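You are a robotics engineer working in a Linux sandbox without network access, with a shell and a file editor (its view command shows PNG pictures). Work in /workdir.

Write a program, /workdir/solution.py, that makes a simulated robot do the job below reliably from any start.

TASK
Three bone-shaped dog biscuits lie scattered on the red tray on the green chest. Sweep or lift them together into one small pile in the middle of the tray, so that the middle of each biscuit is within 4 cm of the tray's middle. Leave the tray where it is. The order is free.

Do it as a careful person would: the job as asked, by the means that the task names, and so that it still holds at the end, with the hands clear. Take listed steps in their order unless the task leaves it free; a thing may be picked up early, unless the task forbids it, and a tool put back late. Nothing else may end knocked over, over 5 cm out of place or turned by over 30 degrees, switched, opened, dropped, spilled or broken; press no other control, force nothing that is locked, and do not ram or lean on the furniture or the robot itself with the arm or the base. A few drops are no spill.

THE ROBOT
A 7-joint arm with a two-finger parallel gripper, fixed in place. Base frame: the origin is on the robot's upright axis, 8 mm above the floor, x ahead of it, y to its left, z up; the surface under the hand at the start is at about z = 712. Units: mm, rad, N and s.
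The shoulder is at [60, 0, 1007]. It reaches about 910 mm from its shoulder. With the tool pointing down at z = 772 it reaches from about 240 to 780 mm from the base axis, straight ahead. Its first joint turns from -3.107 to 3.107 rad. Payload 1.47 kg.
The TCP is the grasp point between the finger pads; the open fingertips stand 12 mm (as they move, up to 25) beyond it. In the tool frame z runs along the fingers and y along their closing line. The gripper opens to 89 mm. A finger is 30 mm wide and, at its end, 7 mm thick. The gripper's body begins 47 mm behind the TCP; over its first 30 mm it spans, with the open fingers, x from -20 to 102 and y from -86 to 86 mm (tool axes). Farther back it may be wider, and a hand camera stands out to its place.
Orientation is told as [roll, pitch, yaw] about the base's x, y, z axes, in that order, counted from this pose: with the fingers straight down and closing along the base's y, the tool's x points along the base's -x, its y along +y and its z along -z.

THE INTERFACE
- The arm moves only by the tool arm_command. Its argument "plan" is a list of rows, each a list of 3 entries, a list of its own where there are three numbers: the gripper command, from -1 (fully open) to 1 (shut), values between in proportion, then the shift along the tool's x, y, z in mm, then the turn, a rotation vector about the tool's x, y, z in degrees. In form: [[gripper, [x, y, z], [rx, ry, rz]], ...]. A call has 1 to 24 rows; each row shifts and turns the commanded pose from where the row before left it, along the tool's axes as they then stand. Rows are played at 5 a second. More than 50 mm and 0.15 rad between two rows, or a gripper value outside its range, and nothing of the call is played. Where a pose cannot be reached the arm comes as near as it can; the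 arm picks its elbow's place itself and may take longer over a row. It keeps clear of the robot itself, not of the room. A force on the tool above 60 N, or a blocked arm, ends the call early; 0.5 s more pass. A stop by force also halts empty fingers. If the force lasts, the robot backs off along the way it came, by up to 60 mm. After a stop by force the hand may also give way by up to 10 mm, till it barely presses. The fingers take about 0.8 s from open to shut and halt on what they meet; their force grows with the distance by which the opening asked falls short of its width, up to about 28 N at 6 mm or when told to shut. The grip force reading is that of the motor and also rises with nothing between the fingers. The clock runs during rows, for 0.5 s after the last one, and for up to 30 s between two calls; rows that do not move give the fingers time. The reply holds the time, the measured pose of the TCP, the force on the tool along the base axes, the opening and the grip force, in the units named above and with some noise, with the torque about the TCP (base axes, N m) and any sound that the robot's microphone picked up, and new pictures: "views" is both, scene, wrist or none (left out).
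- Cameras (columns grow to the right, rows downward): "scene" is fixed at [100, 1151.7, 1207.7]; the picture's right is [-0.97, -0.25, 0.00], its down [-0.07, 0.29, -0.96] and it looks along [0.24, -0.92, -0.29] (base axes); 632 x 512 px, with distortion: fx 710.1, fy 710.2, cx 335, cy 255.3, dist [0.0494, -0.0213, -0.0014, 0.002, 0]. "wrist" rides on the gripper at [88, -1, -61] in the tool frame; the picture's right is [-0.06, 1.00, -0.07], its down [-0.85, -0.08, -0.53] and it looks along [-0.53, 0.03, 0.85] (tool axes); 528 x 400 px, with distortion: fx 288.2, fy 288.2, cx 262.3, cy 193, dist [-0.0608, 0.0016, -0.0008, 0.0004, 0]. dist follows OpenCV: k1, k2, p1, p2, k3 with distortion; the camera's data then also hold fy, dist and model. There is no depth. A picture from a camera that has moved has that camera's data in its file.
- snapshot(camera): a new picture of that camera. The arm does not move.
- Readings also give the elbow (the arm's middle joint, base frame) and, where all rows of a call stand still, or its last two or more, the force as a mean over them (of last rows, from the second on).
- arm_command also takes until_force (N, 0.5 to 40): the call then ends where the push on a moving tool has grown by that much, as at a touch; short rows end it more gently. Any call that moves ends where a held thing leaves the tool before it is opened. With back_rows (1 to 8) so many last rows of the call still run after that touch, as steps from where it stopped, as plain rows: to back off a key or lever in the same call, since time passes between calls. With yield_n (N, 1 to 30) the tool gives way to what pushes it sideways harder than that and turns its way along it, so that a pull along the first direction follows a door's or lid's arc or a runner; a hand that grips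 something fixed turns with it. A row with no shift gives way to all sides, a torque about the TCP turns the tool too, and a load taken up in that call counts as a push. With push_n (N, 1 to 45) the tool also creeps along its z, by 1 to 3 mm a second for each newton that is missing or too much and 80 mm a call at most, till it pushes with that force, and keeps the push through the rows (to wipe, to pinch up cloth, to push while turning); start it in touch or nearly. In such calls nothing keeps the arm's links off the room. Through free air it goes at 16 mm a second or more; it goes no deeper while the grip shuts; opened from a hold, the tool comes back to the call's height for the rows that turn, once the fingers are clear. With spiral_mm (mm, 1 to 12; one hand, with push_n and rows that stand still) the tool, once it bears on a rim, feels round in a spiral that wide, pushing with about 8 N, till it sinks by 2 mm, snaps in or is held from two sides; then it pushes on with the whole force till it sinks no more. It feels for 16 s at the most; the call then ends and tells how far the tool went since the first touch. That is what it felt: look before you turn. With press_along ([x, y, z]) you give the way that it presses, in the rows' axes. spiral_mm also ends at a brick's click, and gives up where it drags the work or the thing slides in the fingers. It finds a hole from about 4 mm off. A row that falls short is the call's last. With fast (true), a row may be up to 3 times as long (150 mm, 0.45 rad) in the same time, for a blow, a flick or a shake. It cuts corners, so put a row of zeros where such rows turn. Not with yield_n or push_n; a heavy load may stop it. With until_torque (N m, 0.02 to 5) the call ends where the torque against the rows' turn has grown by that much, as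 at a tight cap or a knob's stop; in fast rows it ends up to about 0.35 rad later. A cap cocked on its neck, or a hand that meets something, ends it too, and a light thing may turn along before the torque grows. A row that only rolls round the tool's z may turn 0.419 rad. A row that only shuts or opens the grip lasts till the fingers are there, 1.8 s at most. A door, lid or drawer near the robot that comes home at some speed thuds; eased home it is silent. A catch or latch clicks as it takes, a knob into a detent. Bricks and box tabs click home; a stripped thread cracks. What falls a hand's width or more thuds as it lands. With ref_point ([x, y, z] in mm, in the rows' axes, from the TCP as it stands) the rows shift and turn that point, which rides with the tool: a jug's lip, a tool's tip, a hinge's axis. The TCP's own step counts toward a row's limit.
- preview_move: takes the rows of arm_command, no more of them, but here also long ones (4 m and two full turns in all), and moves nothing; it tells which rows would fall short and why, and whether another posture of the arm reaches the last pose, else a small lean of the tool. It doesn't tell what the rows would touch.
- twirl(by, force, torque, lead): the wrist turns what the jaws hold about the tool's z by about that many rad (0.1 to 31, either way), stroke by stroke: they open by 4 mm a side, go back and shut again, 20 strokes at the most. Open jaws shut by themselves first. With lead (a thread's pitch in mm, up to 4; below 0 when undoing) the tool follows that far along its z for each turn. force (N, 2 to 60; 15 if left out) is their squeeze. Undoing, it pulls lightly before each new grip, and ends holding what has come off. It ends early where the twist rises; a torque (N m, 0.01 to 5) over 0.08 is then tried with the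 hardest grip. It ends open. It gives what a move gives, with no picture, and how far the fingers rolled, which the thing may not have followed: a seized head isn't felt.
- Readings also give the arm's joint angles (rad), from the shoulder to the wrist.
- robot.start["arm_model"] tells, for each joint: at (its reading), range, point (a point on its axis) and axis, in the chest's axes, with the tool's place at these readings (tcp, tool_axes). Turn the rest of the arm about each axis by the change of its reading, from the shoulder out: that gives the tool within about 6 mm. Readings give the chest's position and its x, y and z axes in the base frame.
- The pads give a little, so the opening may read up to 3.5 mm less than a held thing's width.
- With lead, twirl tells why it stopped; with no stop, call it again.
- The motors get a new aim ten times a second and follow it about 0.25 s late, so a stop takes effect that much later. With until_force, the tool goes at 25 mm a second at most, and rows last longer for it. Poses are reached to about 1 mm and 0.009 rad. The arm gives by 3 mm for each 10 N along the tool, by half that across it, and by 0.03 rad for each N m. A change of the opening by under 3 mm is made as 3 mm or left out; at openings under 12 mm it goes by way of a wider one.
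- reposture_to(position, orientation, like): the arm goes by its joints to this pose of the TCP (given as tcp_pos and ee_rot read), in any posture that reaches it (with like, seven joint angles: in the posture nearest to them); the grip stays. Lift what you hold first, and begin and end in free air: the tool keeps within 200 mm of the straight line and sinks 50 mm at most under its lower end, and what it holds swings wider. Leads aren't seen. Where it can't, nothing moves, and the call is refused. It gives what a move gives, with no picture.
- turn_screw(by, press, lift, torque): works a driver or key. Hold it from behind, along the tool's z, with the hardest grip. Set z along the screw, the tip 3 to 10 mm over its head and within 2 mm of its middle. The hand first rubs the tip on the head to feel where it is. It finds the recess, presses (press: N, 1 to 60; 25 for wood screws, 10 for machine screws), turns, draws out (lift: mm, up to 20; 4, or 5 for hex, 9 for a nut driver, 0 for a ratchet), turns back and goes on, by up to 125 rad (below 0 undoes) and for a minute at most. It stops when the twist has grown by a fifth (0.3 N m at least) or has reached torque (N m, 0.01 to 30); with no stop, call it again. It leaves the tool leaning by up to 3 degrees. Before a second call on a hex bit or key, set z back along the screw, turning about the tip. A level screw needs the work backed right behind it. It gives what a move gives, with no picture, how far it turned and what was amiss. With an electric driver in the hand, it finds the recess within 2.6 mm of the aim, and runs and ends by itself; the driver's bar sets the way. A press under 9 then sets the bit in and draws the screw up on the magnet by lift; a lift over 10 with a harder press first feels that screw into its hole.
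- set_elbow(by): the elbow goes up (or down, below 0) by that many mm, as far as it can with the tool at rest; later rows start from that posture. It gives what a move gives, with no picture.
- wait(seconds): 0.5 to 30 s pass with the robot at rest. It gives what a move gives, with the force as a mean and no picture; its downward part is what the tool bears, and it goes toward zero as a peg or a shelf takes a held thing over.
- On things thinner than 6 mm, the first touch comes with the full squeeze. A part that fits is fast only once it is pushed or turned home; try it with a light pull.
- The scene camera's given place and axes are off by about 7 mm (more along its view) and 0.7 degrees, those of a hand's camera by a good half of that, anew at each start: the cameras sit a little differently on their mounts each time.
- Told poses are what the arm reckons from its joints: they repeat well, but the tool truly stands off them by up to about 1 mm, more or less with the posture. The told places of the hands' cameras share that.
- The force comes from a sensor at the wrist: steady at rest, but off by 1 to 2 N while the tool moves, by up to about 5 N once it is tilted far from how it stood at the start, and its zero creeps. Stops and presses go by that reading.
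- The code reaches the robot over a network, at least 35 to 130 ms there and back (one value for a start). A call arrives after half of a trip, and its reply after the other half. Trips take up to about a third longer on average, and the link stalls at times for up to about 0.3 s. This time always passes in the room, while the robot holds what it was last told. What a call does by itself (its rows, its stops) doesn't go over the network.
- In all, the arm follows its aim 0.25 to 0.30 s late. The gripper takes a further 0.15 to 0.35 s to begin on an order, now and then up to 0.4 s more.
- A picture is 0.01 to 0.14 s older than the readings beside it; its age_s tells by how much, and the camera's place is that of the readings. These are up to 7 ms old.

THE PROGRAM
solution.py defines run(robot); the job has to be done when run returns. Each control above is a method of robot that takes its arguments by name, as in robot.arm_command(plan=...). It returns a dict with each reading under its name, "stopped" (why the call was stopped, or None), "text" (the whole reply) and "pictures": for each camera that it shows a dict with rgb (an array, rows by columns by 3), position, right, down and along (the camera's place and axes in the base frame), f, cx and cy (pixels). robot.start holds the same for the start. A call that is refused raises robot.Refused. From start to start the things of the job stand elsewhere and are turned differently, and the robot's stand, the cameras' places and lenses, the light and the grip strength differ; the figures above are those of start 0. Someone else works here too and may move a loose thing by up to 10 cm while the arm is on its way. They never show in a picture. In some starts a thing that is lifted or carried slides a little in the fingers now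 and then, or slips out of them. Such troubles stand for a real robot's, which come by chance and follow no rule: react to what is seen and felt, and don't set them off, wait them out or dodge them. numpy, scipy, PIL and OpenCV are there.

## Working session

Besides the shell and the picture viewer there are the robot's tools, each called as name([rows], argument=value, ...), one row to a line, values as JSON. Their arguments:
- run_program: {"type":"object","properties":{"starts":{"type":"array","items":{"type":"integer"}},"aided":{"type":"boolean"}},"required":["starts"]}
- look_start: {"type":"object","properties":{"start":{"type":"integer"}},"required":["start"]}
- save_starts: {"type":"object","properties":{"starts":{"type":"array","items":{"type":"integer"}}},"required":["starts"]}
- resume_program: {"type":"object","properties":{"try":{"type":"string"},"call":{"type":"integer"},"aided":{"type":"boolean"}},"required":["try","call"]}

Start 0 reads:
t: 0.0
tcp_pos: [329.6, 313.3, 1003.0]
ee_rot: [0.0, 0.0, 0.0]
ft_force: [0.0, 0.0, 0.0]
torque: [0.0, 0.0, 0.0]
gripper_width: 88.8
gripper_force: 0.1
joint angles: [0.855, -0.209, 0.003, 2.159, 0.0, 1.192, -2.283]
elbow: [54.0, -7.1, 1305.0]
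chest position: [-0.1, 0.0, 1007.2]
chest axes: [[1.0, 0.0002, 0.0], [-0.0002, 1.0, 0.0], [0.0, 0.0, 1.0]]
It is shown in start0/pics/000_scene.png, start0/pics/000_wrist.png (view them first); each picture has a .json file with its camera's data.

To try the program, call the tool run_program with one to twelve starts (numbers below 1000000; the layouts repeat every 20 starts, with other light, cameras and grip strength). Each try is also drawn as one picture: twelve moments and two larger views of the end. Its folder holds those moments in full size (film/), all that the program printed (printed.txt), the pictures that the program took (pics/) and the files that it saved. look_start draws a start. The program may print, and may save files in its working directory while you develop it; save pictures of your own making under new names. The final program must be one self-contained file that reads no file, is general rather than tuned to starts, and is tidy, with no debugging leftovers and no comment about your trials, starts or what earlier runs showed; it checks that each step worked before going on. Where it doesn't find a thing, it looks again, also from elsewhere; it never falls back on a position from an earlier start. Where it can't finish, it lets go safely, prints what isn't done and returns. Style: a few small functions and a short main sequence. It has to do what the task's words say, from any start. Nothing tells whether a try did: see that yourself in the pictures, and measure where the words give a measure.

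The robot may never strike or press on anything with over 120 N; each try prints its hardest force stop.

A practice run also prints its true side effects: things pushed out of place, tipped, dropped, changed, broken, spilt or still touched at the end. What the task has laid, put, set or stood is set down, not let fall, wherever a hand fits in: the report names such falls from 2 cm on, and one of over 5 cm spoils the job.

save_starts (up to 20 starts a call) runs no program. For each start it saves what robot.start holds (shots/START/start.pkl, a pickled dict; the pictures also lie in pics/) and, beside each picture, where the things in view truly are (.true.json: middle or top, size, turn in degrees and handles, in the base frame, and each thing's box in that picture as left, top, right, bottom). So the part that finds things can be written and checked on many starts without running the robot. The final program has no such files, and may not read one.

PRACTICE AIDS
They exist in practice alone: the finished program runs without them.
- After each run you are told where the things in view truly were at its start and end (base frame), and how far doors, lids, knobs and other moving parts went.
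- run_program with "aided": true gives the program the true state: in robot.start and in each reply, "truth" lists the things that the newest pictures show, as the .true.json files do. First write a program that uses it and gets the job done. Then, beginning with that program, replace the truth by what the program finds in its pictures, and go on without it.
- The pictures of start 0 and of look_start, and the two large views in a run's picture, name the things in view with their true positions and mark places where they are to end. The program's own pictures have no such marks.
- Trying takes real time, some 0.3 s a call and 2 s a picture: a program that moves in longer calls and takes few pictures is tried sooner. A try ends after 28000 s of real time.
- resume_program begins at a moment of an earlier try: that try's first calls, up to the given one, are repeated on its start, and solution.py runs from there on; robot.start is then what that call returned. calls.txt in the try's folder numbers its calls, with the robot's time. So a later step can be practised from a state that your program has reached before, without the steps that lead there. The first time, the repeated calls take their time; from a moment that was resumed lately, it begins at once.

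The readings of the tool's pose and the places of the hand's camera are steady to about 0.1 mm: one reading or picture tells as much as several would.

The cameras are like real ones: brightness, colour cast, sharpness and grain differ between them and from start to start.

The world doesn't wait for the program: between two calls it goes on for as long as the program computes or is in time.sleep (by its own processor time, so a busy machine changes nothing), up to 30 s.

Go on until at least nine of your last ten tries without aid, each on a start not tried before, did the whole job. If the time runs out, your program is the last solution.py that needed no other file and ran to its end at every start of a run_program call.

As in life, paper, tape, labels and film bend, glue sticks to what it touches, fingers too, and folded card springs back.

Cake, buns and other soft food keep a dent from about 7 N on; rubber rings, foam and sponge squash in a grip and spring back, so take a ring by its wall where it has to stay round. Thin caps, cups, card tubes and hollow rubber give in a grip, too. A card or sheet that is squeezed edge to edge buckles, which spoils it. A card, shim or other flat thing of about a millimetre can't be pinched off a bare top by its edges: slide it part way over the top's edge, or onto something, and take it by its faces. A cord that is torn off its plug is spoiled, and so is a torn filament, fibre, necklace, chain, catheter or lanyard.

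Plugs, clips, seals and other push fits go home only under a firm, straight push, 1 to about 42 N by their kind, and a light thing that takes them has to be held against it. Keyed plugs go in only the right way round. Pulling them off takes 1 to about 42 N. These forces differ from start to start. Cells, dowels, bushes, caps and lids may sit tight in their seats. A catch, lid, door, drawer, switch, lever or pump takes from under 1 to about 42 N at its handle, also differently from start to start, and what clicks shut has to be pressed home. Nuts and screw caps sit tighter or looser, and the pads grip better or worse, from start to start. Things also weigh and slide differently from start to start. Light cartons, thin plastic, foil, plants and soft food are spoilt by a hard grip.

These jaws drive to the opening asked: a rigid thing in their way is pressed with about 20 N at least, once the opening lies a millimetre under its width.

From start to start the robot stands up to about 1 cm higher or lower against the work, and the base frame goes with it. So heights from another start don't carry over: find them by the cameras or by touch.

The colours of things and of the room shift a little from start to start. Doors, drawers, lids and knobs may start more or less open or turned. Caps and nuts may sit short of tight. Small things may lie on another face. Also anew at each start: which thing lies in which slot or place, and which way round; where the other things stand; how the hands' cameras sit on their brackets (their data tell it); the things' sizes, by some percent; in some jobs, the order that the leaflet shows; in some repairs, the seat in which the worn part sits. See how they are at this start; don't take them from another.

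```bash
cd /workdir; ls -laR . | head -50; cat start0/pics/*.json; python3 -c "import cv2, numpy, scipy; print(cv2.__version__, numpy.__version__, scipy.__version__)"; nproc
```

```text
.:
total 16
drwxr-xr-x  4 agent agent 4096 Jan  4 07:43 .
drwxr-xr-x 22 root  root  4096 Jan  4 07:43 ..
drwxr-xr-x  2 agent agent 4096 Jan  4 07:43 pics
drwxr-xr-x  3 agent agent 4096 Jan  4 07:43 start0

./pics:
total 8
drwxr-xr-x 2 agent agent 4096 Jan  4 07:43 .
drwxr-xr-x 4 agent agent 4096 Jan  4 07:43 ..

./start0:
total 12
drwxr-xr-x 3 agent agent 4096 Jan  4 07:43 .
drwxr-xr-x 4 agent agent 4096 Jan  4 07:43 ..
drwxr-xr-x 2 agent agent 4096 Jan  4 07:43 pics

./start0/pics:
total 684
drwxr-xr-x 2 agent agent   4096 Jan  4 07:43 .
drwxr-xr-x 3 agent agent   4096 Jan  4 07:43 ..
-rw-r--r-- 1 agent agent    275 Jan  1  1970 000_scene.json
-rw-r--r-- 1 agent agent 392850 Jan  1  1970 000_scene.png
-rw-r--r-- 1 agent agent    274 Jan  1  1970 000_wrist.json
-rw-r--r-- 1 agent agent 290016 Jan  1  1970 000_wrist.png
{"position": [100.0, 1151.7, 1207.7], "right": [-0.9677, -0.252, 0.0], "down": [-0.0743, 0.2853, -0.9556], "along": [0.2408, -0.9247, -0.2948], "f": 710.1, "cx": 335.0, "cy": 255.3, "fy": 710.2, "dist": [0.0494, -0.0213, -0.0014, 0.002, 0], "model": "radial", "age_s": 0.047}{"position": [240.8, 311.4, 1063.8], "right": [0.0536, 0.996, 0.0722], "down": [0.8455, -0.0838, 0.5273], "along": [0.5313, 0.0328, -0.8466], "f": 288.2, "cx": 262.3, "cy": 193.0, "fy": 288.2, "dist": [-0.0608, 0.0016, -0.0008, 0.0004, 0], "model": "radial", "age_s": 0.018}4.12.0 2.3.5 1.16.1
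2
```

View /workdir/start0/pics/000_scene.png

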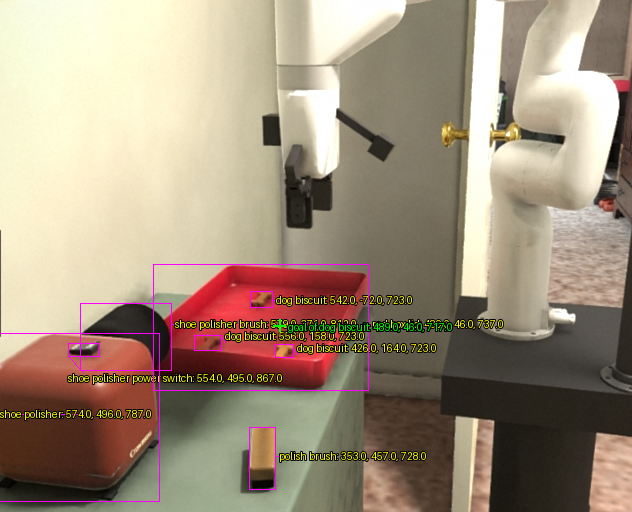

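View /workdir/start0/pics/000_wrist.png

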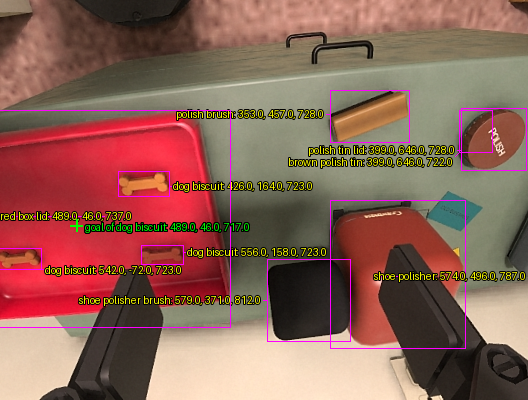

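save_starts(starts=[0,1,2,3,4,5,6,7,8,9,10,11,12,13,14,15,16,17,18,19])

```text
shots/0: start.pkl, pics/000_scene.true.json, pics/000_wrist.true.json
shots/1: start.pkl, pics/000_scene.true.json, pics/000_wrist.true.json
shots/2: start.pkl, pics/000_scene.true.json, pics/000_wrist.true.json
shots/3: start.pkl, pics/000_scene.true.json, pics/000_wrist.true.json
shots/4: start.pkl, pics/000_scene.true.json, pics/000_wrist.true.json
shots/5: start.pkl, pics/000_scene.true.json, pics/000_wrist.true.json
shots/6: start.pkl, pics/000_scene.true.json, pics/000_wrist.true.json
shots/7: start.pkl, pics/000_scene.true.json, pics/000_wrist.true.json
shots/8: start.pkl, pics/000_scene.true.json, pics/000_wrist.true.json
shots/9: start.pkl, pics/000_scene.true.json, pics/000_wrist.true.json
shots/10: start.pkl, pics/000_scene.true.json, pics/000_wrist.true.json
shots/11: start.pkl, pics/000_scene.true.json, pics/000_wrist.true.json
shots/12: start.pkl, pics/000_scene.true.json, pics/000_wrist.true.json
shots/13: start.pkl, pics/000_scene.true.json, pics/000_wrist.true.json
shots/14: start.pkl, pics/000_scene.true.json, pics/000_wrist.true.json
shots/15: start.pkl, pics/000_scene.true.json, pics/000_wrist.true.json
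shots/16: start.pkl, pics/000_scene.true.json, pics/000_wrist.true.json
shots/17: start.pkl, pics/000_scene.true.json, pics/000_wrist.true.json
shots/18: start.pkl, pics/000_scene.true.json, pics/000_wrist.true.json
shots/19: start.pkl, pics/000_scene.true.json, pics/000_wrist.true.json
```

```bash
cd /workdir; ls shots/0 shots/0/pics; cat shots/0/pics/000_wrist.true.json; echo; cat shots/0/pics/000_scene.true.json; echo; python3 -c "
import pickle
d=pickle.load(open('shots/0/start.pkl','rb'))
for k,v in d.items():
    if k!='pictures': print(k,repr(v))
for k,v in d['pictures'].items():
    print(k,{a:(b if a!='rgb' else (b.shape,b.dtype)) for a,b in v.items()})
"
```

```text
shots/0:
pics
start.pkl

shots/0/pics:
000_scene.json
000_scene.png
000_scene.true.json
000_wrist.json
000_wrist.png
000_wrist.true.json
{"time_s": 0.0, "things": [{"name": "dog biscuit", "centre": [426.0, 164.0, 723.0], "size": [62.0, 26.0, 12.0], "yaw": 92.0, "tilt": 0, "foot_top_z": [717.0, 728.0], "box": [118, 171, 169, 196]}, {"name": "red lid", "top": [489.0, 46.0, 717.0], "size": [410.0, 290.0], "yaw": 92.0}, {"name": "dog biscuit", "centre": [542.0, -72.0, 723.0], "size": [62.0, 26.0, 12.0], "yaw": 92.0, "tilt": 0, "foot_top_z": [717.0, 728.0], "box": [-3, 248, 41, 269]}, {"name": "dog biscuit", "centre": [556.0, 158.0, 723.0], "size": [62.0, 26.0, 12.0], "yaw": 92.0, "tilt": 0, "foot_top_z": [717.0, 728.0], "box": [141, 245, 183, 264]}, {"name": "polish brush", "centre": [353.0, 457.0, 728.0], "size": [90.0, 30.0, 32.0], "yaw": 108.0, "tilt": 0, "foot_top_z": [712.0, 744.0], "box": [330, 90, 409, 142]}, {"name": "shoe polisher power switch", "centre": [554.0, 495.0, 867.0], "handles": [[543.0, 494.0, 871.0]], "moves": "turns", "axis": [0.04, -1.0, 0.0], "pivot": [554.0, 495.0, 866.0], "now":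 -7.0, "shut_open": [-7.0, 7.0]}, {"name": "shoe polisher brush", "centre": [579.0, 371.0, 812.0], "moves": "turns", "axis": [0.04, -1.0, 0.0], "pivot": [577.0, 426.0, 812.0], "now": 0.0, "shut_open": [0.0, 360.0], "box": [267, 259, 350, 341]}, {"name": "shoe polisher", "centre": [574.0, 496.0, 787.0], "size": [140.0, 160.0, 150.0], "yaw": -88.0, "tilt": 0, "foot_top_z": [712.0, 862.0], "box": [330, 200, 465, 348]}, {"name": "red box lid", "centre": [489.0, 46.0, 737.0], "size": [420.0, 300.0, 50.0], "yaw": 92.0, "tilt": 0, "foot_top_z": [712.0, 762.0], "box": [-22, 110, 230, 327]}, {"name": "polish tin lid", "centre": [399.0, 646.0, 728.0], "size": [84.0, 83.0, 14.0], "yaw": 40.0, "tilt": 0, "foot_top_z": [721.0, 735.0], "box": [461, 108, 526, 170]}, {"name": "brown polish tin", "centre": [399.0, 646.0, 722.0], "size": [76.0, 76.0, 20.0], "yaw": 40.0, "tilt": 0, "foot_top_z": [712.0, 732.0], "box": [459, 110, 492, 152]}]}
{"time_s": 0.0, "things": [{"name": "dog biscuit", "centre": [426.0, 164.0, 723.0], "size": [62.0, 26.0, 12.0], "yaw": 92.0, "tilt": 0, "foot_top_z": [717.0, 728.0], "box": [275, 344, 293, 357]}, {"name": "red lid", "top": [489.0, 46.0, 717.0], "size": [410.0, 290.0], "yaw": 92.0}, {"name": "dog biscuit", "centre": [542.0, -72.0, 723.0], "size": [62.0, 26.0, 12.0], "yaw": 92.0, "tilt": 0, "foot_top_z": [717.0, 728.0], "box": [250, 291, 272, 307]}, {"name": "dog biscuit", "centre": [556.0, 158.0, 723.0], "size": [62.0, 26.0, 12.0], "yaw": 92.0, "tilt": 0, "foot_top_z": [717.0, 728.0], "box": [194, 335, 221, 350]}, {"name": "polish brush", "centre": [353.0, 457.0, 728.0], "size": [90.0, 30.0, 32.0], "yaw": 108.0, "tilt": 0, "foot_top_z": [712.0, 744.0], "box": [249, 427, 275, 489]}, {"name": "shoe polisher power switch", "centre": [554.0, 495.0, 867.0],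 "handles": [[543.0, 494.0, 871.0]], "moves": "turns", "axis": [0.04, -1.0, 0.0], "pivot": [554.0, 495.0, 866.0], "now": -7.0, "shut_open": [-7.0, 7.0], "box": [68, 343, 99, 356]}, {"name": "shoe polisher brush", "centre": [579.0, 371.0, 812.0], "moves": "turns", "axis": [0.04, -1.0, 0.0], "pivot": [577.0, 426.0, 812.0], "now": 0.0, "shut_open": [0.0, 360.0], "box": [80, 303, 171, 370]}, {"name": "shoe polisher", "centre": [574.0, 496.0, 787.0], "size": [140.0, 160.0, 150.0], "yaw": -88.0, "tilt": 0, "foot_top_z": [712.0, 862.0], "box": [-1, 333, 159, 501]}, {"name": "red box lid", "centre": [489.0, 46.0, 737.0], "size": [420.0, 300.0, 50.0], "yaw": 92.0, "tilt": 0, "foot_top_z": [712.0, 762.0], "box": [153, 264, 368, 390]}, {"name": "polish tin lid", "centre": [399.0, 646.0, 728.0], "size": [84.0, 83.0, 14.0], "yaw": 40.0, "tilt": 0, "foot_top_z": [721.0, 735.0]}, {"name": "brown polish tin", "centre": [399.0, 646.0, 722.0], "size": [76.0, 76.0, 20.0], "yaw": 40.0, "tilt": 0, "foot_top_z": [712.0, 732.0]}]}
stopped None
text 't: 0.0\ntcp_pos: [329.6, 313.3, 1003.0]\nee_rot: [0.0, 0.0, 0.0]\nft_force: [0.0, 0.0, 0.0]\ntorque: [0.0, 0.0, 0.0]\ngripper_width: 88.8\ngripper_force: 0.1\njoint angles: [0.855, -0.209, 0.003, 2.159, 0.0, 1.192, -2.283]\nelbow: [54.0, -7.1, 1305.0]\nchest position: [-0.1, 0.0, 1007.2]\nchest axes: [[1.0, 0.0002, 0.0], [-0.0002, 1.0, 0.0], [0.0, 0.0, 1.0]]'
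t 0.0
tcp_pos [329.6, 313.3, 1003.0]
ee_rot [0.0, 0.0, 0.0]
ft_force [0.0, 0.0, 0.0]
torque [0.0, 0.0, 0.0]
gripper_width 88.8
gripper_force 0.1
joint angles [0.855, -0.209, 0.003, 2.159, 0.0, 1.192, -2.283]
elbow [54.0, -7.1, 1305.0]
chest position [-0.1, 0.0, 1007.2]
chest axes [[1.0, 0.0002, 0.0], [-0.0002, 1.0, 0.0], [0.0, 0.0, 1.0]]
arm_model {'at': [0.85591, -0.20944, 0.00349, 2.15932, 0.00087, 1.19136, -2.28254], 'range': [[-3.05433, 3.05433], [-2.02458, 2.05949], [-3.05433, 3.05433], [-0.05236, 3.15905], [-3.05433, 3.05433], [-1.65806, 3.10669], [-3.05433, 3.05433]], 'point': [[60.0, 0.0, 0.0], [60.0, 0.0, 0.0], [20.1, -46.0, 286.6], [53.6, -7.1, 297.5], [280.1, 255.6, 242.7], [280.1, 255.6, 242.7], [329.7, 313.2, 145.8]], 'axis': [[0.0, 0.0, 1.0], [-0.7552, 0.6555, 0.0], [-0.1363, -0.157, 0.9781], [-0.7574, 0.6529, -0.0007], [0.6067, 0.7035, -0.3701], [-0.7572, 0.6531, 0.0], [0.0002, 0.0002, -1.0]], 'slides': [False, False, False, False, False, False, False], 'tcp': [329.8, 313.2, -4.0], 'tool_axes': [[-1.0, -0.0001, -0.0002], [-0.0001, 1.0, 0.0002], [0.0002, 0.0002, -1.0]]}
scene {'position': array([ 100. , 1151.7, 1207.7]), 'right': array([-0.9677, -0.252 ,  0.    ]), 'down': array([-0.0743,  0.2853, -0.9556]), 'along': array([ 0.2408, -0.9247, -0.2948]), 'f': 710.1, 'cx': 335.0, 'cy': 255.3, 'fy': 710.2, 'dist': array([ 0.0494, -0.0213, -0.0014,  0.002 ,  0.    ]), 'model': 'radial', 'age_s': 0.047, 'rgb': ((512, 632, 3), dtype('uint8'))}
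wrist {'position': array([ 240.8,  311.4, 1063.8]), 'right': array([0.0536, 0.996 , 0.0722]), 'down': array([ 0.8455, -0.0838,  0.5273]), 'along': array([ 0.5313,  0.0328, -0.8466]), 'f': 288.2, 'cx': 262.3, 'cy': 193.0, 'fy': 288.2, 'dist': array([-0.0608,  0.0016, -0.0008,  0.0004,  0.    ]), 'model': 'radial', 'age_s': 0.018, 'rgb': ((400, 528, 3), dtype('uint8'))}
```

```bash
cd /workdir; mkdir -p dev; cat > dev/overview.py <<'E'
import pickle, json, cv2, numpy as np
for cam in ['scene','wrist']:
    ims=[]
    for s in range(20):
        d=pickle.load(open(f'shots/{s}/start.pkl','rb'))
        im=d['pictures'][cam]['rgb'][:,:,::-1].copy()
        im=cv2.resize(im,(474,370),interpolation=cv2.INTER_AREA)
        cv2.putText(im,str(s),(5,25),0,0.9,(0,255,0),2)
        ims.append(im)
    cv2.imwrite(f'dev/all_{cam}.png',np.vstack([np.hstack(ims[i:i+4]) for i in range(0,20,4)]))
for s in range(20):
    d=pickle.load(open(f'shots/{s}/start.pkl','rb'))
    print(s,d['tcp_pos'],d['ee_rot'],d['pictures']['scene']['position'],d['pictures']['wrist']['f'],d['pictures']['wrist']['rgb'].shape, np.round(np.array(d['pictures']['wrist']['position'])-d['tcp_pos']),d['pictures']['wrist']['along'])
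E
python3 dev/overview.py
```

```text
0 [329.6, 313.3, 1003.0] [0.0, 0.0, 0.0] [ 100.  1151.7 1207.7] 288.2 (400, 528, 3) [-89.  -2.  61.] [ 0.5313  0.0328 -0.8466]
1 [461.1, -41.1, 1040.4] [0.0, 0.0, 0.002] [1068.8 -295.3 1166.6] 312.6 (400, 528, 3) [-84.   4.  62.] [ 0.4715  0.0145 -0.8818]
2 [458.3, -66.3, 1000.2] [0.0, 0.0, 0.0] [  20.4  686.2 1029. ] 301.7 (400, 528, 3) [-86.  -1.  66.] [ 0.5211 -0.007  -0.8535]
3 [444.4, -128.7, 1033.2] [0.0, 0.0, 0.0] [ 267.5  770.  1198.9] 238.1 (400, 528, 3) [-96.  -0.  67.] [ 0.5583  0.057  -0.8277]
4 [491.4, -25.3, 982.4] [-0.002, 0.0, 0.002] [ -99.   667.9 1031.7] 302.0 (400, 528, 3) [-90.   3.  65.] [ 0.5013 -0.0035 -0.8653]
5 [390.2, -90.5, 1059.6] [0.0, 0.0, 0.002] [ -63.4  691.  1206.6] 251.5 (400, 528, 3) [-91.   3.  64.] [ 0.4747 -0.0553 -0.8785]
6 [461.6, -268.1, 973.1] [0.0, 0.0, -0.002] [ 158.6  698.8 1058.4] 305.1 (400, 528, 3) [-92.   4.  62.] [ 0.4657  0.0229 -0.8847]
7 [365.6, 303.6, 988.6] [0.002, 0.0, 0.002] [ 188.6  865.5 1054.4] 299.5 (400, 528, 3) [-90.  -8.  66.] [ 0.5673 -0.0575 -0.8215]
8 [215.6, 385.5, 953.6] [0.0, 0.0, 0.0] [ 611.4 -608.8 1099.2] 281.0 (400, 528, 3) [-95.   3.  65.] [ 0.5747 -0.0583 -0.8163]
9 [415.4, 335.0, 1020.8] [-0.002, 0.0, 0.002] [-110.9  685.5 1102.7] 269.3 (400, 528, 3) [-89.   0.  61.] [ 0.5061  0.0606 -0.8604]
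10 [523.7, 37.9, 945.1] [0.0, -0.002, 0.0] [1.0000e+00 7.4550e+02 1.0808e+03] 240.0 (400, 528, 3) [-88.  -4.  66.] [ 0.5158  0.0457 -0.8555]
11 [461.1, -44.1, 985.1] [0.002, -0.002, 0.0] [  24.7  642.5 1142.2] 257.1 (400, 528, 3) [-89.  -2.  61.] [ 0.485   0.0693 -0.8718]
12 [432.7, -164.5, 1015.3] [0.0, 0.0, 0.002] [  47.6  688.8 1182.5] 249.4 (400, 528, 3) [-87.  -4.  63.] [ 0.4419  0.0238 -0.8968]
13 [341.8, 157.1, 994.3] [-0.001, -0.002, 0.002] [ 333.4 -681.5 1193.9] 298.7 (400, 528, 3) [-93.   2.  63.] [ 0.5083 -0.0436 -0.86  ]
14 [533.1, 22.3, 942.7] [-0.004, -0.002, 0.0] [-187.   607.7 1116.2] 246.2 (400, 528, 3) [-90.   5.  65.] [ 0.5339 -0.0621 -0.8433]
15 [253.1, 383.3, 985.8] [0.0, 0.0, 0.0] [ 485.  -654.7 1013.3] 304.9 (400, 528, 3) [-88.  -4.  65.] [ 0.5811  0.0016 -0.8139]
16 [467.7, 257.8, 966.8] [0.0, 0.0, 0.0] [-366.7  772.1 1308.8] 279.3 (400, 528, 3) [-87.  -2.  64.] [ 0.4826 -0.0489 -0.8745]
17 [482.3, -7.8, 1047.3] [0.0, 0.0, -0.001] [ 530.4  774.4 1193.4] 239.0 (400, 528, 3) [-91.  -3.  66.] [ 0.4859 -0.0079 -0.874 ]
18 [477.6, 238.7, 978.8] [0.0, 0.0, 0.0] [-200.1  556.3 1098.3] 246.9 (400, 528, 3) [-93.  -5.  63.] [ 0.5846  0.0422 -0.8102]
19 [222.2, 308.5, 981.1] [0.0, 0.0, 0.0] [ 598.4 -599.8 1063.8] 256.4 (400, 528, 3) [-86.  -5.  61.] [ 0.5438 -0.0539 -0.8375]
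```

View /workdir/dev/all_scene.png

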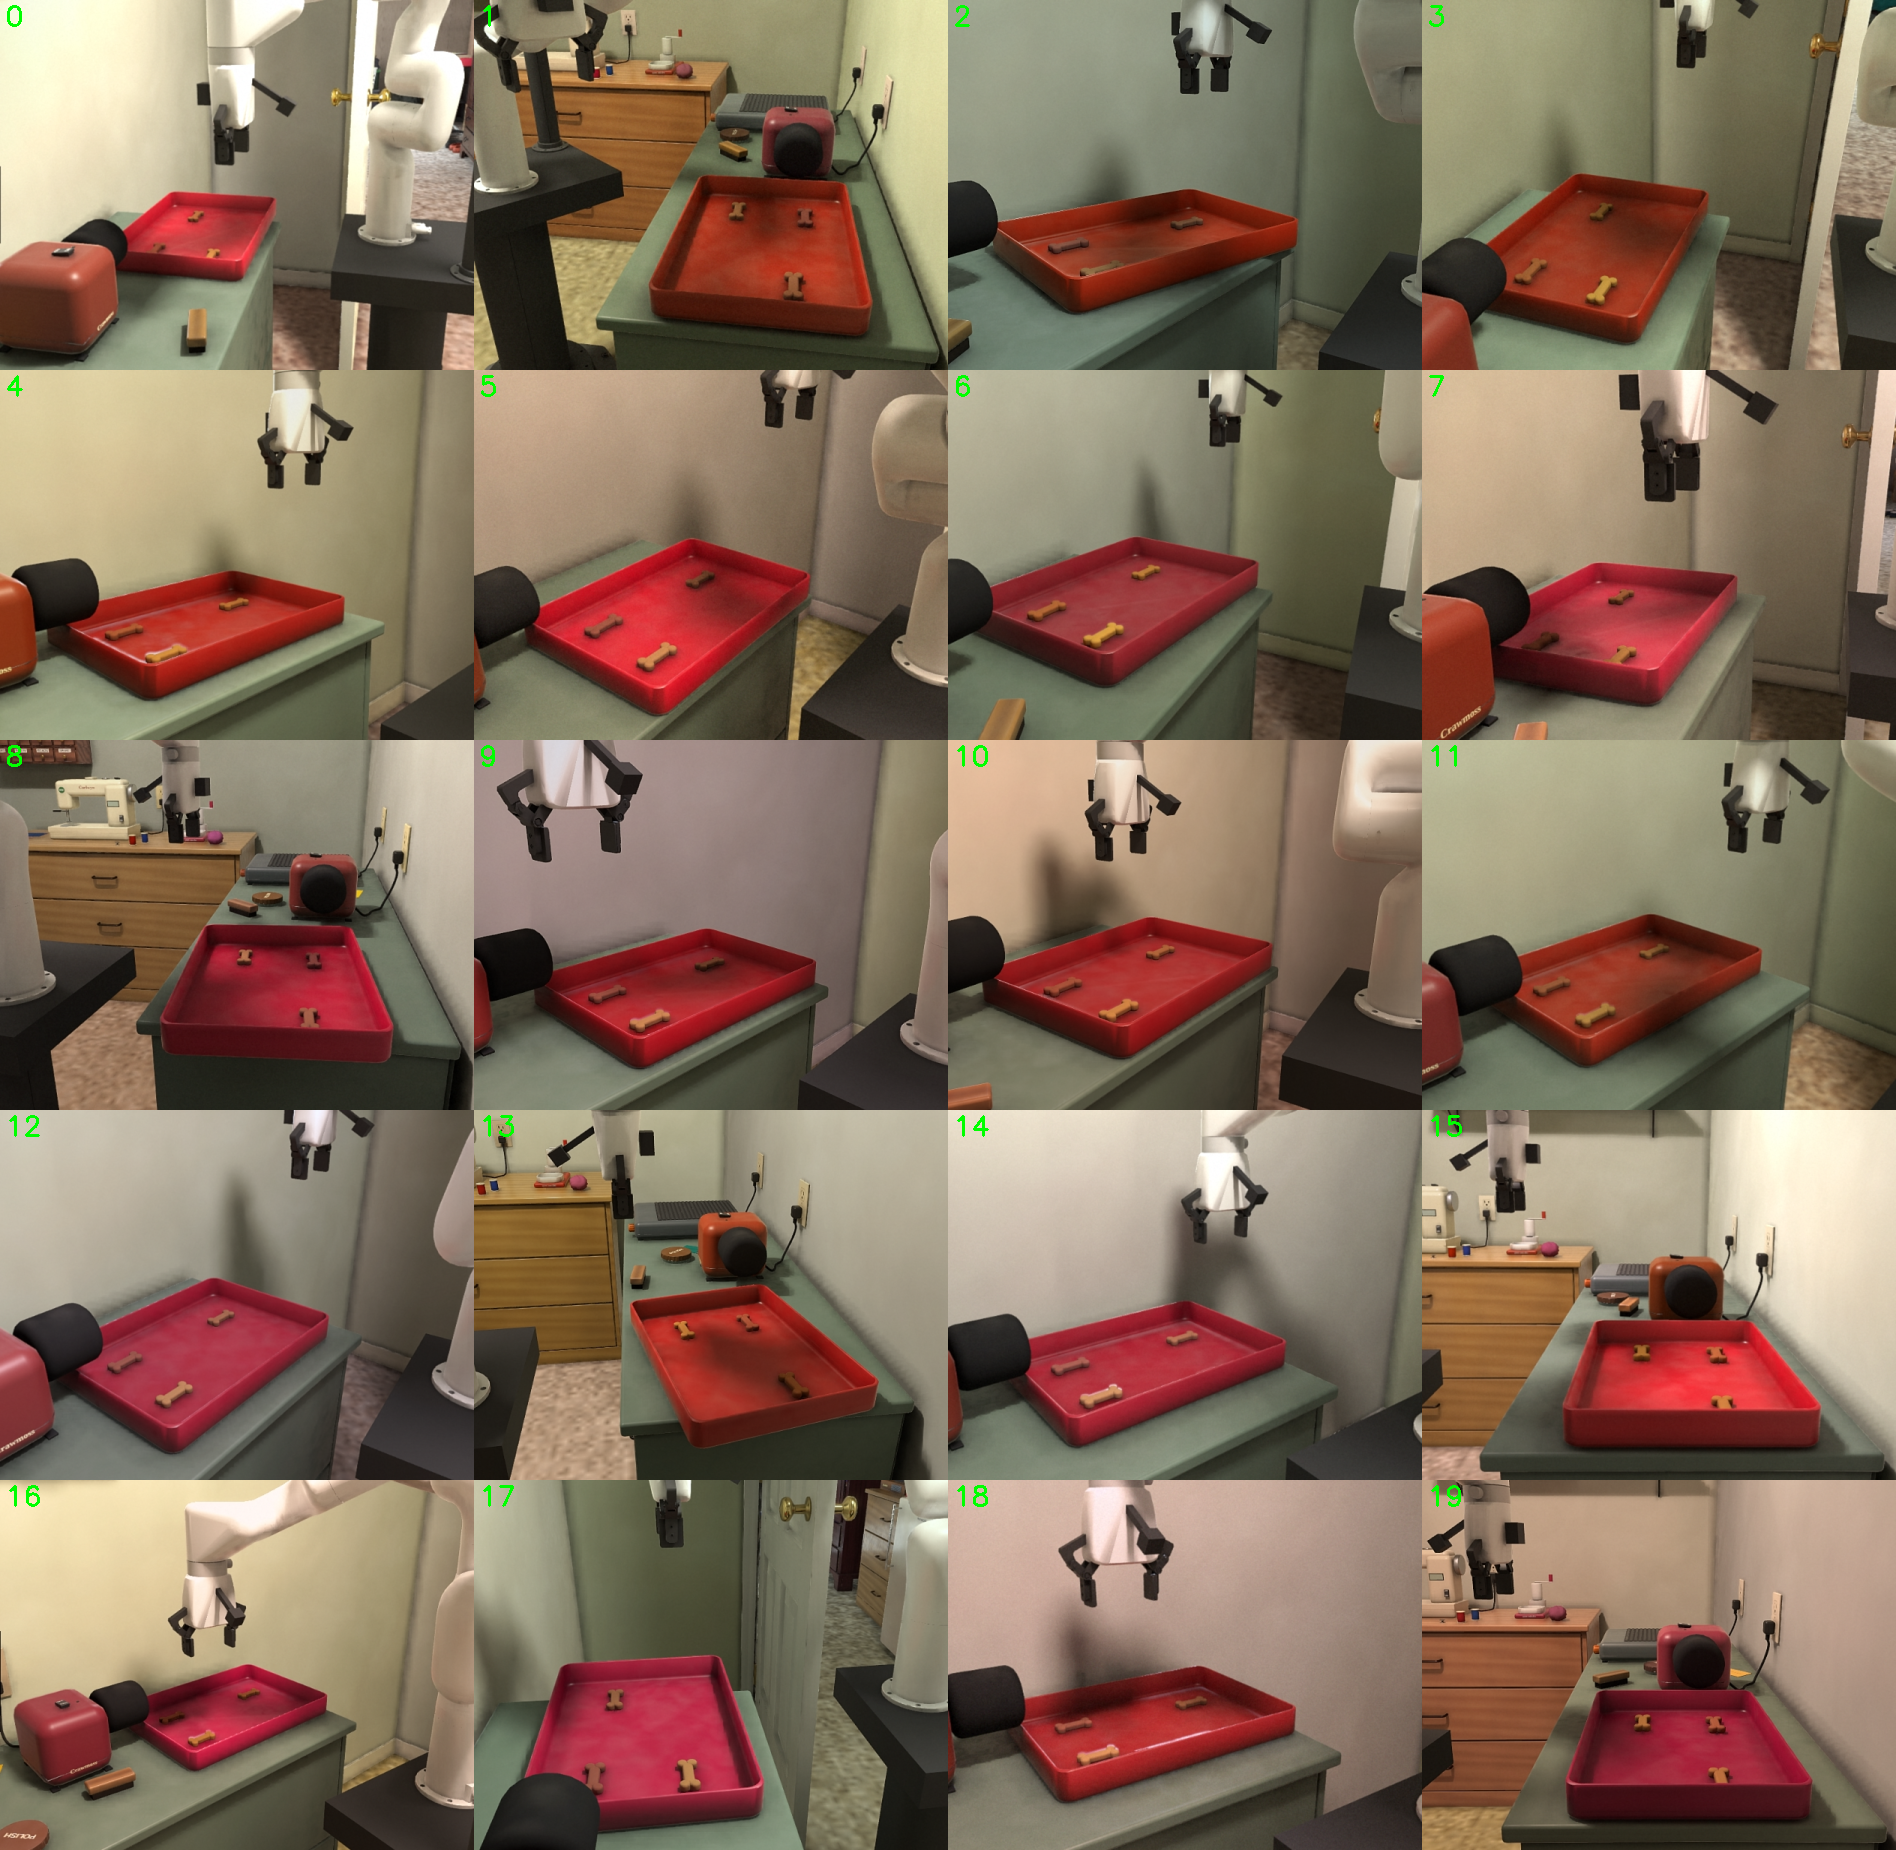

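View /workdir/dev/all_wrist.png

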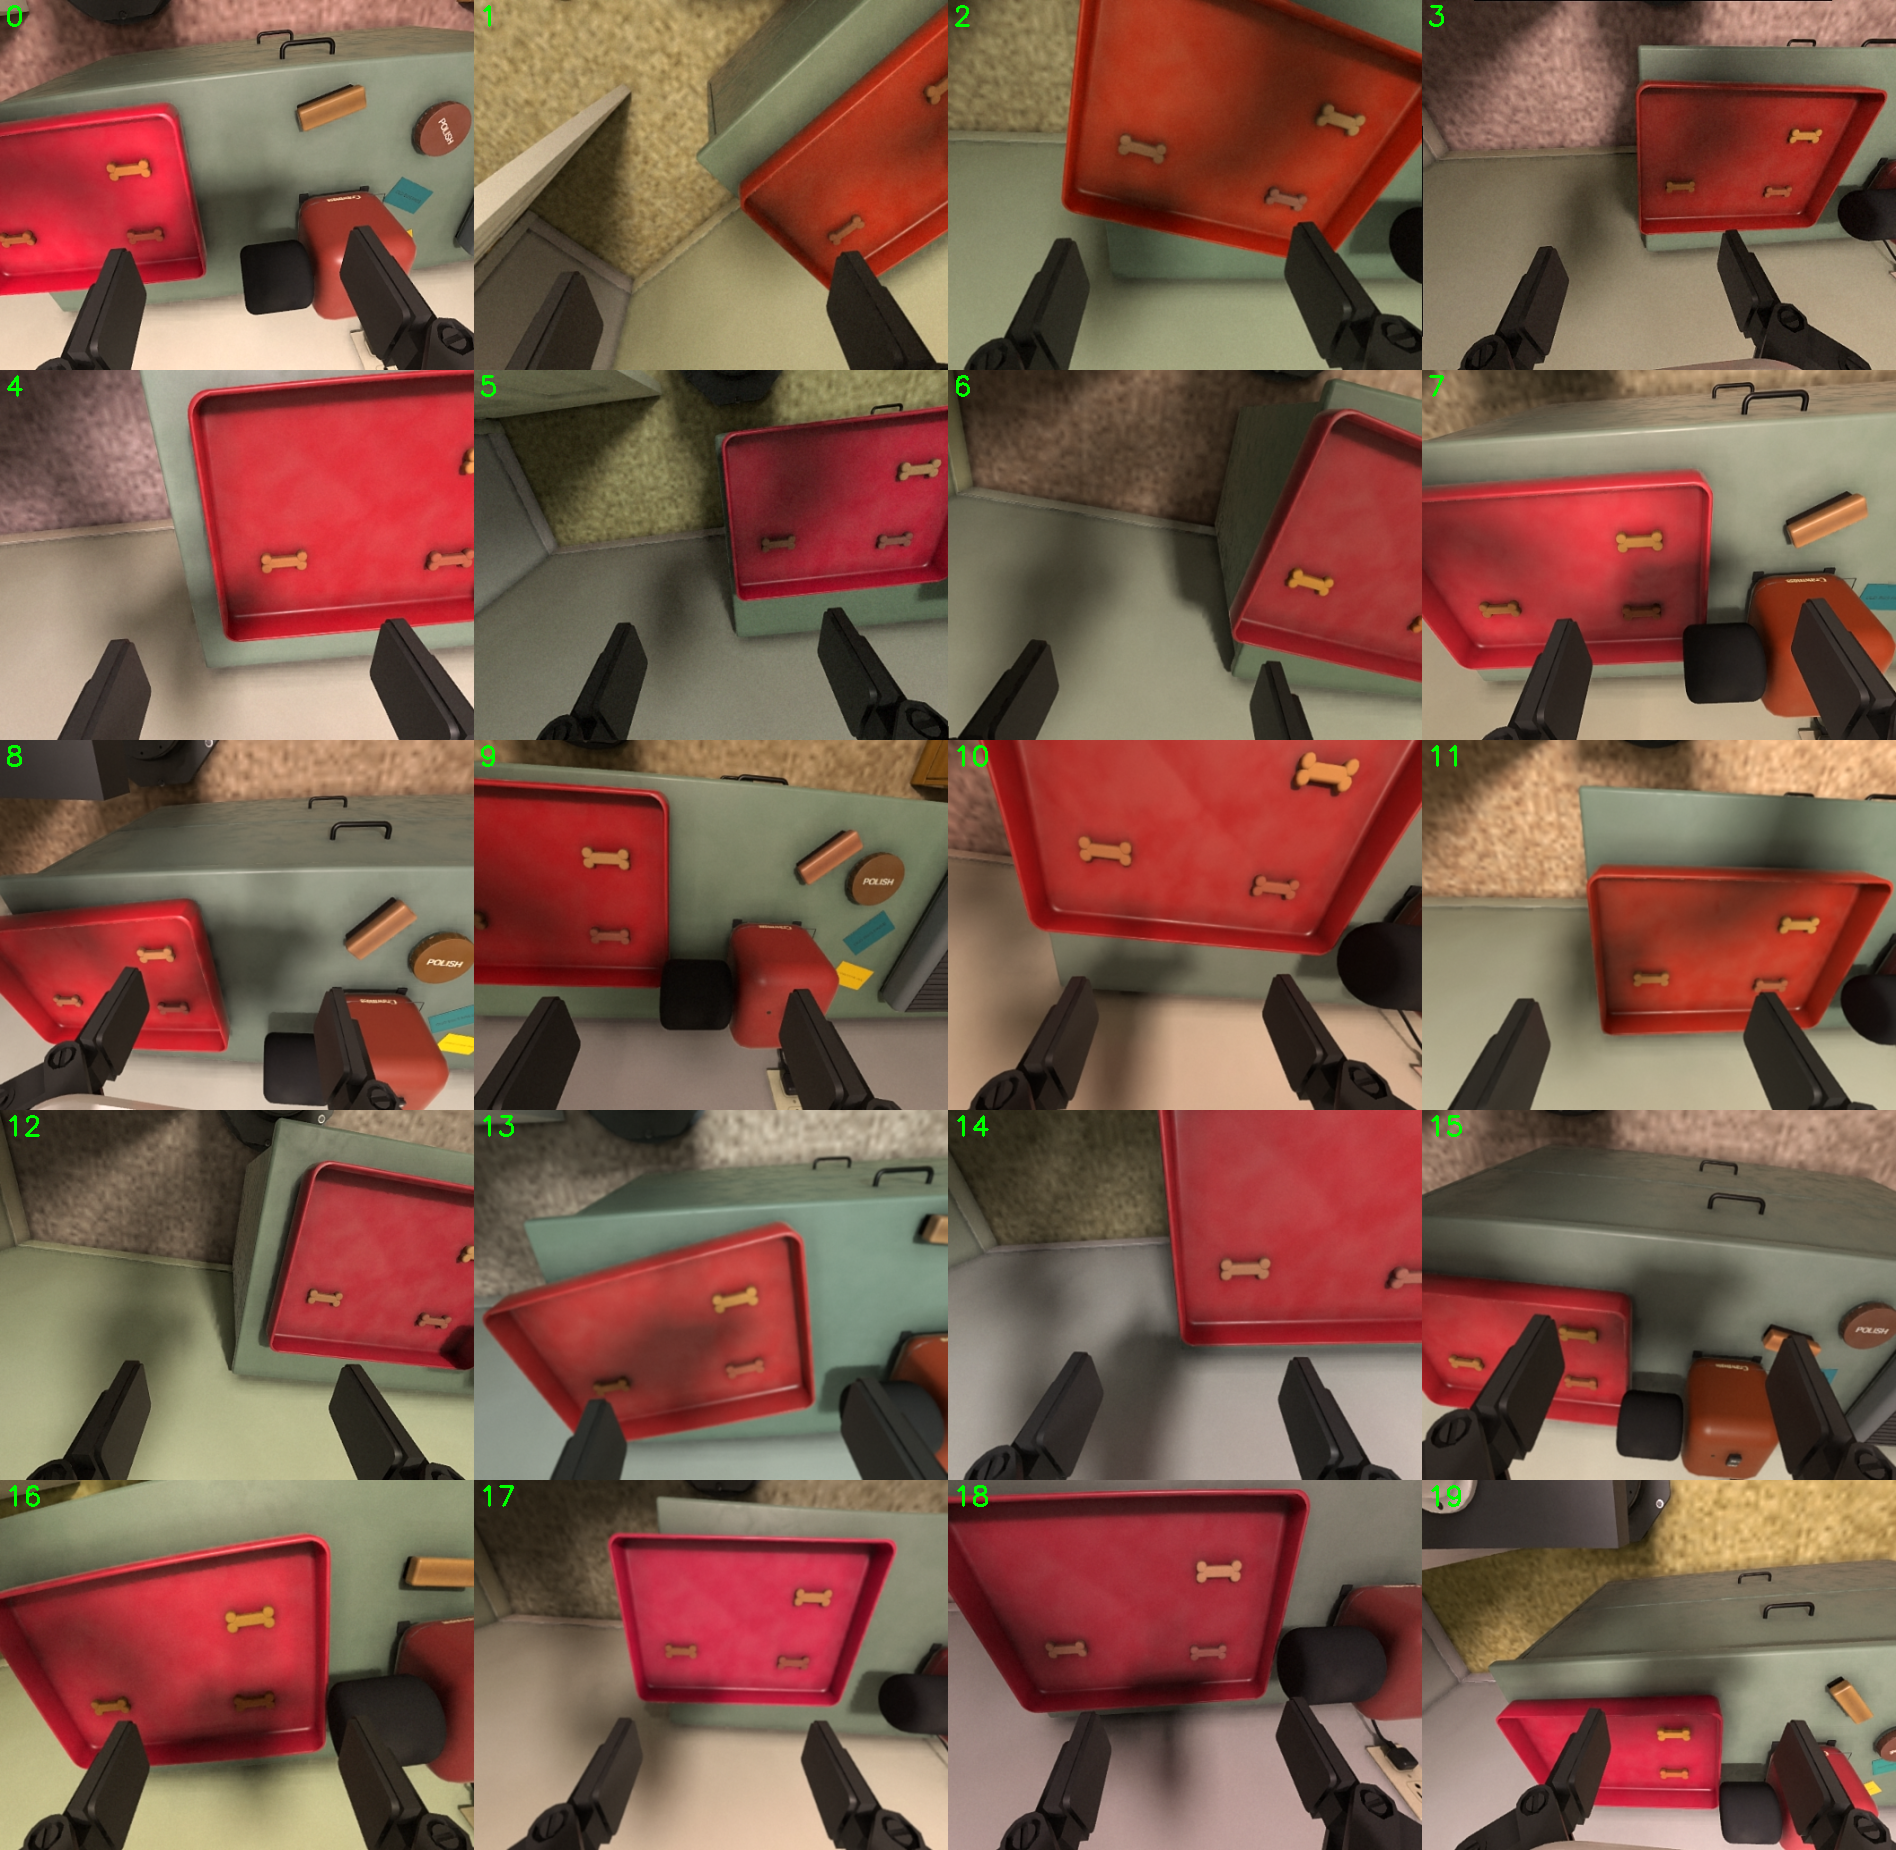

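```bash
cd /workdir; cat > dev/truth.py <<'E'
import json
def truth(s):
    out=[]
    for c in ['scene','wrist']:
        for t in json.load(open(f'/workdir/shots/{s}/pics/000_{c}.true.json'))['things']:
            key=(t['name'],t.get('centre') or t.get('top'))
            if not any((o['name'],o.get('centre') or o.get('top'))==key for o in out): out.append(t)
    return out
if __name__=='__main__':
    import numpy as np
    for s in range(20):
        T=truth(s)
        print('---',s)
        tr=[t for t in T if t['name']=='red box lid'][0]
        a=np.radians(tr['yaw']);R=np.array([[np.cos(a),np.sin(a)],[-np.sin(a),np.cos(a)]])
        for t in sorted(T,key=lambda t:t['name']):
            if 'size' in t and t['name'] not in('polish tin lid','red lid'):
                c=np.array(t.get('centre') or t.get('top'))
                print('  ',t['name'],c,t['size'],t['yaw'],t.get('tilt'),t.get('foot_top_z'),'rel',np.round(R@(c[:2]-tr['centre'][:2])))
E
python3 dev/truth.py
```

```text
--- 0
   brown polish tin [399. 646. 722.] [76.0, 76.0, 20.0] 40.0 0 [712.0, 732.0] rel [603.  69.]
   dog biscuit [426. 164. 723.] [62.0, 26.0, 12.0] 92.0 0 [717.0, 728.0] rel [120.  59.]
   dog biscuit [542. -72. 723.] [62.0, 26.0, 12.0] 92.0 0 [717.0, 728.0] rel [-120.  -49.]
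   dog biscuit [556. 158. 723.] [62.0, 26.0, 12.0] 92.0 0 [717.0, 728.0] rel [110. -71.]
   polish brush [353. 457. 728.] [90.0, 30.0, 32.0] 108.0 0 [712.0, 744.0] rel [415. 122.]
   red box lid [489.  46. 737.] [420.0, 300.0, 50.0] 92.0 0 [712.0, 762.0] rel [0. 0.]
   shoe polisher [574. 496. 787.] [140.0, 160.0, 150.0] -88.0 0 [712.0, 862.0] rel [ 447. -101.]
--- 1
   dog biscuit [453. 299. 722.] [63.0, 26.0, 12.0] 130.0 0 [716.0, 728.0] rel [120.  61.]
   dog biscuit [692. 187. 722.] [63.0, 26.0, 12.0] 130.0 0 [716.0, 728.0] rel [-119.  -50.]
   dog biscuit [559. 375. 722.] [63.0, 26.0, 12.0] 130.0 0 [716.0, 728.0] rel [110. -69.]
   red box lid [577. 246. 736.] [420.0, 300.0, 50.0] 130.0 0 [711.0, 761.0] rel [0. 0.]
--- 2
   dog biscuit [499. 152. 734.] [62.0, 26.0, 12.0] 70.0 0 [728.0, 740.0] rel [120.  61.]
   dog biscuit [ 521. -112.  734.] [62.0, 26.0, 12.0] 70.0 0 [728.0, 740.0] rel [-120.  -50.]
   dog biscuit [618.  98. 734.] [62.0, 26.0, 12.0] 70.0 0 [728.0, 740.0] rel [110. -69.]
   red box lid [515.  18. 748.] [420.0, 300.0, 50.0] 70.0 0 [723.0, 773.0] rel [0. 0.]
--- 3
   dog biscuit [508. 193. 724.] [61.0, 26.0, 12.0] 86.0 0 [718.0, 729.0] rel [119.  60.]
   dog biscuit [603. -53. 724.] [61.0, 26.0, 12.0] 86.0 0 [718.0, 729.0] rel [-120.  -51.]
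   dog biscuit [637. 175. 724.] [61.0, 26.0, 12.0] 86.0 0 [718.0, 729.0] rel [110. -69.]
   red box lid [560.  70. 738.] [420.0, 300.0, 50.0] 86.0 0 [713.0, 763.0] rel [0. 0.]
--- 4
   dog biscuit [488. 260. 734.] [60.0, 25.0, 11.0] 91.0 0 [728.0, 739.0] rel [120.  60.]
   dog biscuit [601.  21. 734.] [60.0, 25.0, 11.0] 91.0 0 [728.0, 739.0] rel [-121.  -49.]
   dog biscuit [618. 251. 734.] [60.0, 25.0, 11.0] 91.0 0 [728.0, 739.0] rel [109. -70.]
   red box lid [550. 141. 748.] [420.0, 300.0, 50.0] 91.0 0 [723.0, 773.0] rel [0. 0.]
--- 5
   dog biscuit [394. 246. 735.] [64.0, 27.0, 12.0] 91.0 0 [729.0, 741.0] rel [120.  61.]
   dog biscuit [509.   8. 735.] [64.0, 27.0, 12.0] 91.0 0 [729.0, 741.0] rel [-120.  -50.]
   dog biscuit [524. 239. 735.] [64.0, 27.0, 12.0] 91.0 0 [729.0, 741.0] rel [111. -69.]
   red box lid [457. 127. 749.] [420.0, 300.0, 50.0] 91.0 0 [724.0, 774.0] rel [0. 0.]
--- 6
   dog biscuit [491. 177. 721.] [62.0, 26.0, 12.0] 79.0 0 [715.0, 727.0] rel [120.  60.]
   dog biscuit [553. -80. 721.] [62.0, 26.0, 12.0] 79.0 0 [715.0, 727.0] rel [-121.  -50.]
   dog biscuit [617. 142. 721.] [62.0, 26.0, 12.0] 79.0 0 [715.0, 727.0] rel [109. -70.]
   red box lid [527.  48. 735.] [420.0, 300.0, 50.0] 79.0 0 [710.0, 760.0] rel [0. 0.]
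--- 7
   dog biscuit [459. 253. 736.] [61.0, 26.0, 11.0] 87.0 0 [730.0, 742.0] rel [119.  61.]
   dog biscuit [558.   9. 736.] [61.0, 26.0, 11.0] 87.0 0 [730.0, 742.0] rel [-120.  -50.]
   dog biscuit [589. 238. 736.] [61.0, 26.0, 11.0] 87.0 0 [730.0, 742.0] rel [111. -69.]
   polish brush [449. 494. 741.] [90.0, 30.0, 32.0] 115.0 0 [725.0, 757.0] rel [359.  84.]
   red box lid [514. 131. 750.] [420.0, 300.0, 50.0] 87.0 0 [725.0, 775.0] rel [0. 0.]
   shoe polisher [609. 475. 800.] [140.0, 160.0, 150.0] -93.0 0 [725.0, 875.0] rel [349. -77.]
--- 8
   brown polish tin [336. 669. 732.] [76.0, 76.0, 20.0] 91.0 0 [722.0, 742.0] rel [549.  26.]
   dog biscuit [385. 242. 733.] [59.0, 25.0, 11.0] 101.0 0 [727.0, 739.0] rel [120.  59.]
   dog biscuit [537.  26. 733.] [59.0, 25.0, 11.0] 101.0 0 [727.0, 739.0] rel [-121.  -49.]
   dog biscuit [514. 256. 733.] [59.0, 25.0, 11.0] 101.0 0 [727.0, 739.0] rel [110. -70.]
   polish brush [295. 558. 738.] [90.0, 30.0, 32.0] 146.0 0 [722.0, 754.0] rel [448.  87.]
   red box lid [466. 135. 747.] [420.0, 300.0, 50.0] 101.0 0 [722.0, 772.0] rel [0. 0.]
   shoe polisher [490. 604. 797.] [140.0, 160.0, 150.0] -84.0 0 [722.0, 872.0] rel [ 456. -113.]
--- 9
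   brown polish tin [462. 633. 727.] [76.0, 76.0, 20.0] 89.0 0 [717.0, 737.0] rel [535.  48.]
   dog biscuit [429. 219. 728.] [63.0, 27.0, 12.0] 87.0 0 [722.0, 734.0] rel [120.  59.]
   dog biscuit [525. -27. 728.] [63.0, 27.0, 12.0] 87.0 0 [722.0, 734.0] rel [-121.  -49.]
   dog biscuit [559. 202. 728.] [63.0, 27.0, 12.0] 87.0 0 [722.0, 734.0] rel [110. -71.]
   polish brush [426. 542. 733.] [90.0, 30.0, 32.0] 129.0 0 [717.0, 749.0] rel [442.  79.]
   red box lid [482.  96. 742.] [420.0, 300.0, 50.0] 87.0 0 [717.0, 767.0] rel [0. 0.]
   shoe polisher [612. 469. 792.] [140.0, 160.0, 150.0] -93.0 0 [717.0, 867.0] rel [ 379. -110.]
--- 10
   dog biscuit [415. 201. 729.] [62.0, 26.0, 12.0] 84.0 0 [723.0, 735.0] rel [120.  60.]
   dog biscuit [499. -49. 729.] [62.0, 26.0, 12.0] 84.0 0 [723.0, 735.0] rel [-119.  -50.]
   dog biscuit [543. 177. 729.] [62.0, 26.0, 12.0] 84.0 0 [723.0, 735.0] rel [110. -70.]
   red box lid [462.  75. 743.] [420.0, 300.0, 50.0] 84.0 0 [718.0, 768.0] rel [0. 0.]
   shoe polisher [621. 440. 793.] [140.0, 160.0, 150.0] -96.0 0 [718.0, 868.0] rel [ 380. -120.]
--- 11
   dog biscuit [559. 215. 727.] [62.0, 26.0, 12.0] 89.0 0 [721.0, 732.0] rel [120.  60.]
   dog biscuit [665. -27. 727.] [62.0, 26.0, 12.0] 89.0 0 [721.0, 732.0] rel [-120.  -50.]
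   dog biscuit [688. 203. 727.] [62.0, 26.0, 12.0] 89.0 0 [721.0, 732.0] rel [110. -69.]
   red box lid [617.  94. 741.] [420.0, 300.0, 50.0] 89.0 0 [716.0, 766.0] rel [0. 0.]
--- 12
   dog biscuit [443. 253. 725.] [60.0, 25.0, 11.0] 84.0 0 [719.0, 730.0] rel [120.  60.]
   dog biscuit [527.   3. 725.] [60.0, 25.0, 11.0] 84.0 0 [719.0, 730.0] rel [-119.  -50.]
   dog biscuit [571. 229. 725.] [60.0, 25.0, 11.0] 84.0 0 [719.0, 730.0] rel [110. -70.]
   red box lid [490. 127. 739.] [420.0, 300.0, 50.0] 84.0 0 [714.0, 764.0] rel [0. 0.]
--- 13
   dog biscuit [444. 182. 726.] [61.0, 26.0, 11.0] 99.0 0 [720.0, 731.0] rel [119.  61.]
   dog biscuit [592. -36. 726.] [61.0, 26.0, 11.0] 99.0 0 [720.0, 731.0] rel [-119.  -51.]
   dog biscuit [574. 194. 726.] [61.0, 26.0, 11.0] 99.0 0 [720.0, 731.0] rel [111. -69.]
   polish brush [371. 468. 731.] [90.0, 30.0, 32.0] 81.0 0 [715.0, 747.0] rel [413.  88.]
   red box lid [523.  74. 740.] [420.0, 300.0, 50.0] 99.0 0 [715.0, 765.0] rel [0. 0.]
--- 14
   dog biscuit [452. 321. 725.] [63.0, 27.0, 12.0] 92.0 0 [719.0, 731.0] rel [119.  61.]
   dog biscuit [571.  86. 725.] [63.0, 27.0, 12.0] 92.0 0 [719.0, 731.0] rel [-120.  -50.]
   dog biscuit [582. 316. 725.] [63.0, 27.0, 12.0] 92.0 0 [719.0, 731.0] rel [110. -69.]
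   red box lid [517. 204. 739.] [420.0, 300.0, 50.0] 92.0 0 [714.0, 764.0] rel [0. 0.]
--- 15Traceback (most recent call last):
  File "/workdir/dev/truth.py", line 14, in <module>
    tr=[t for t in T if t['name']=='red box lid'][0]
       ~~~~~~~~~~~~~~~~~~~~~~~~~~~~~~~~~~~~~~~~~~^^^
IndexError: list index out of range
```

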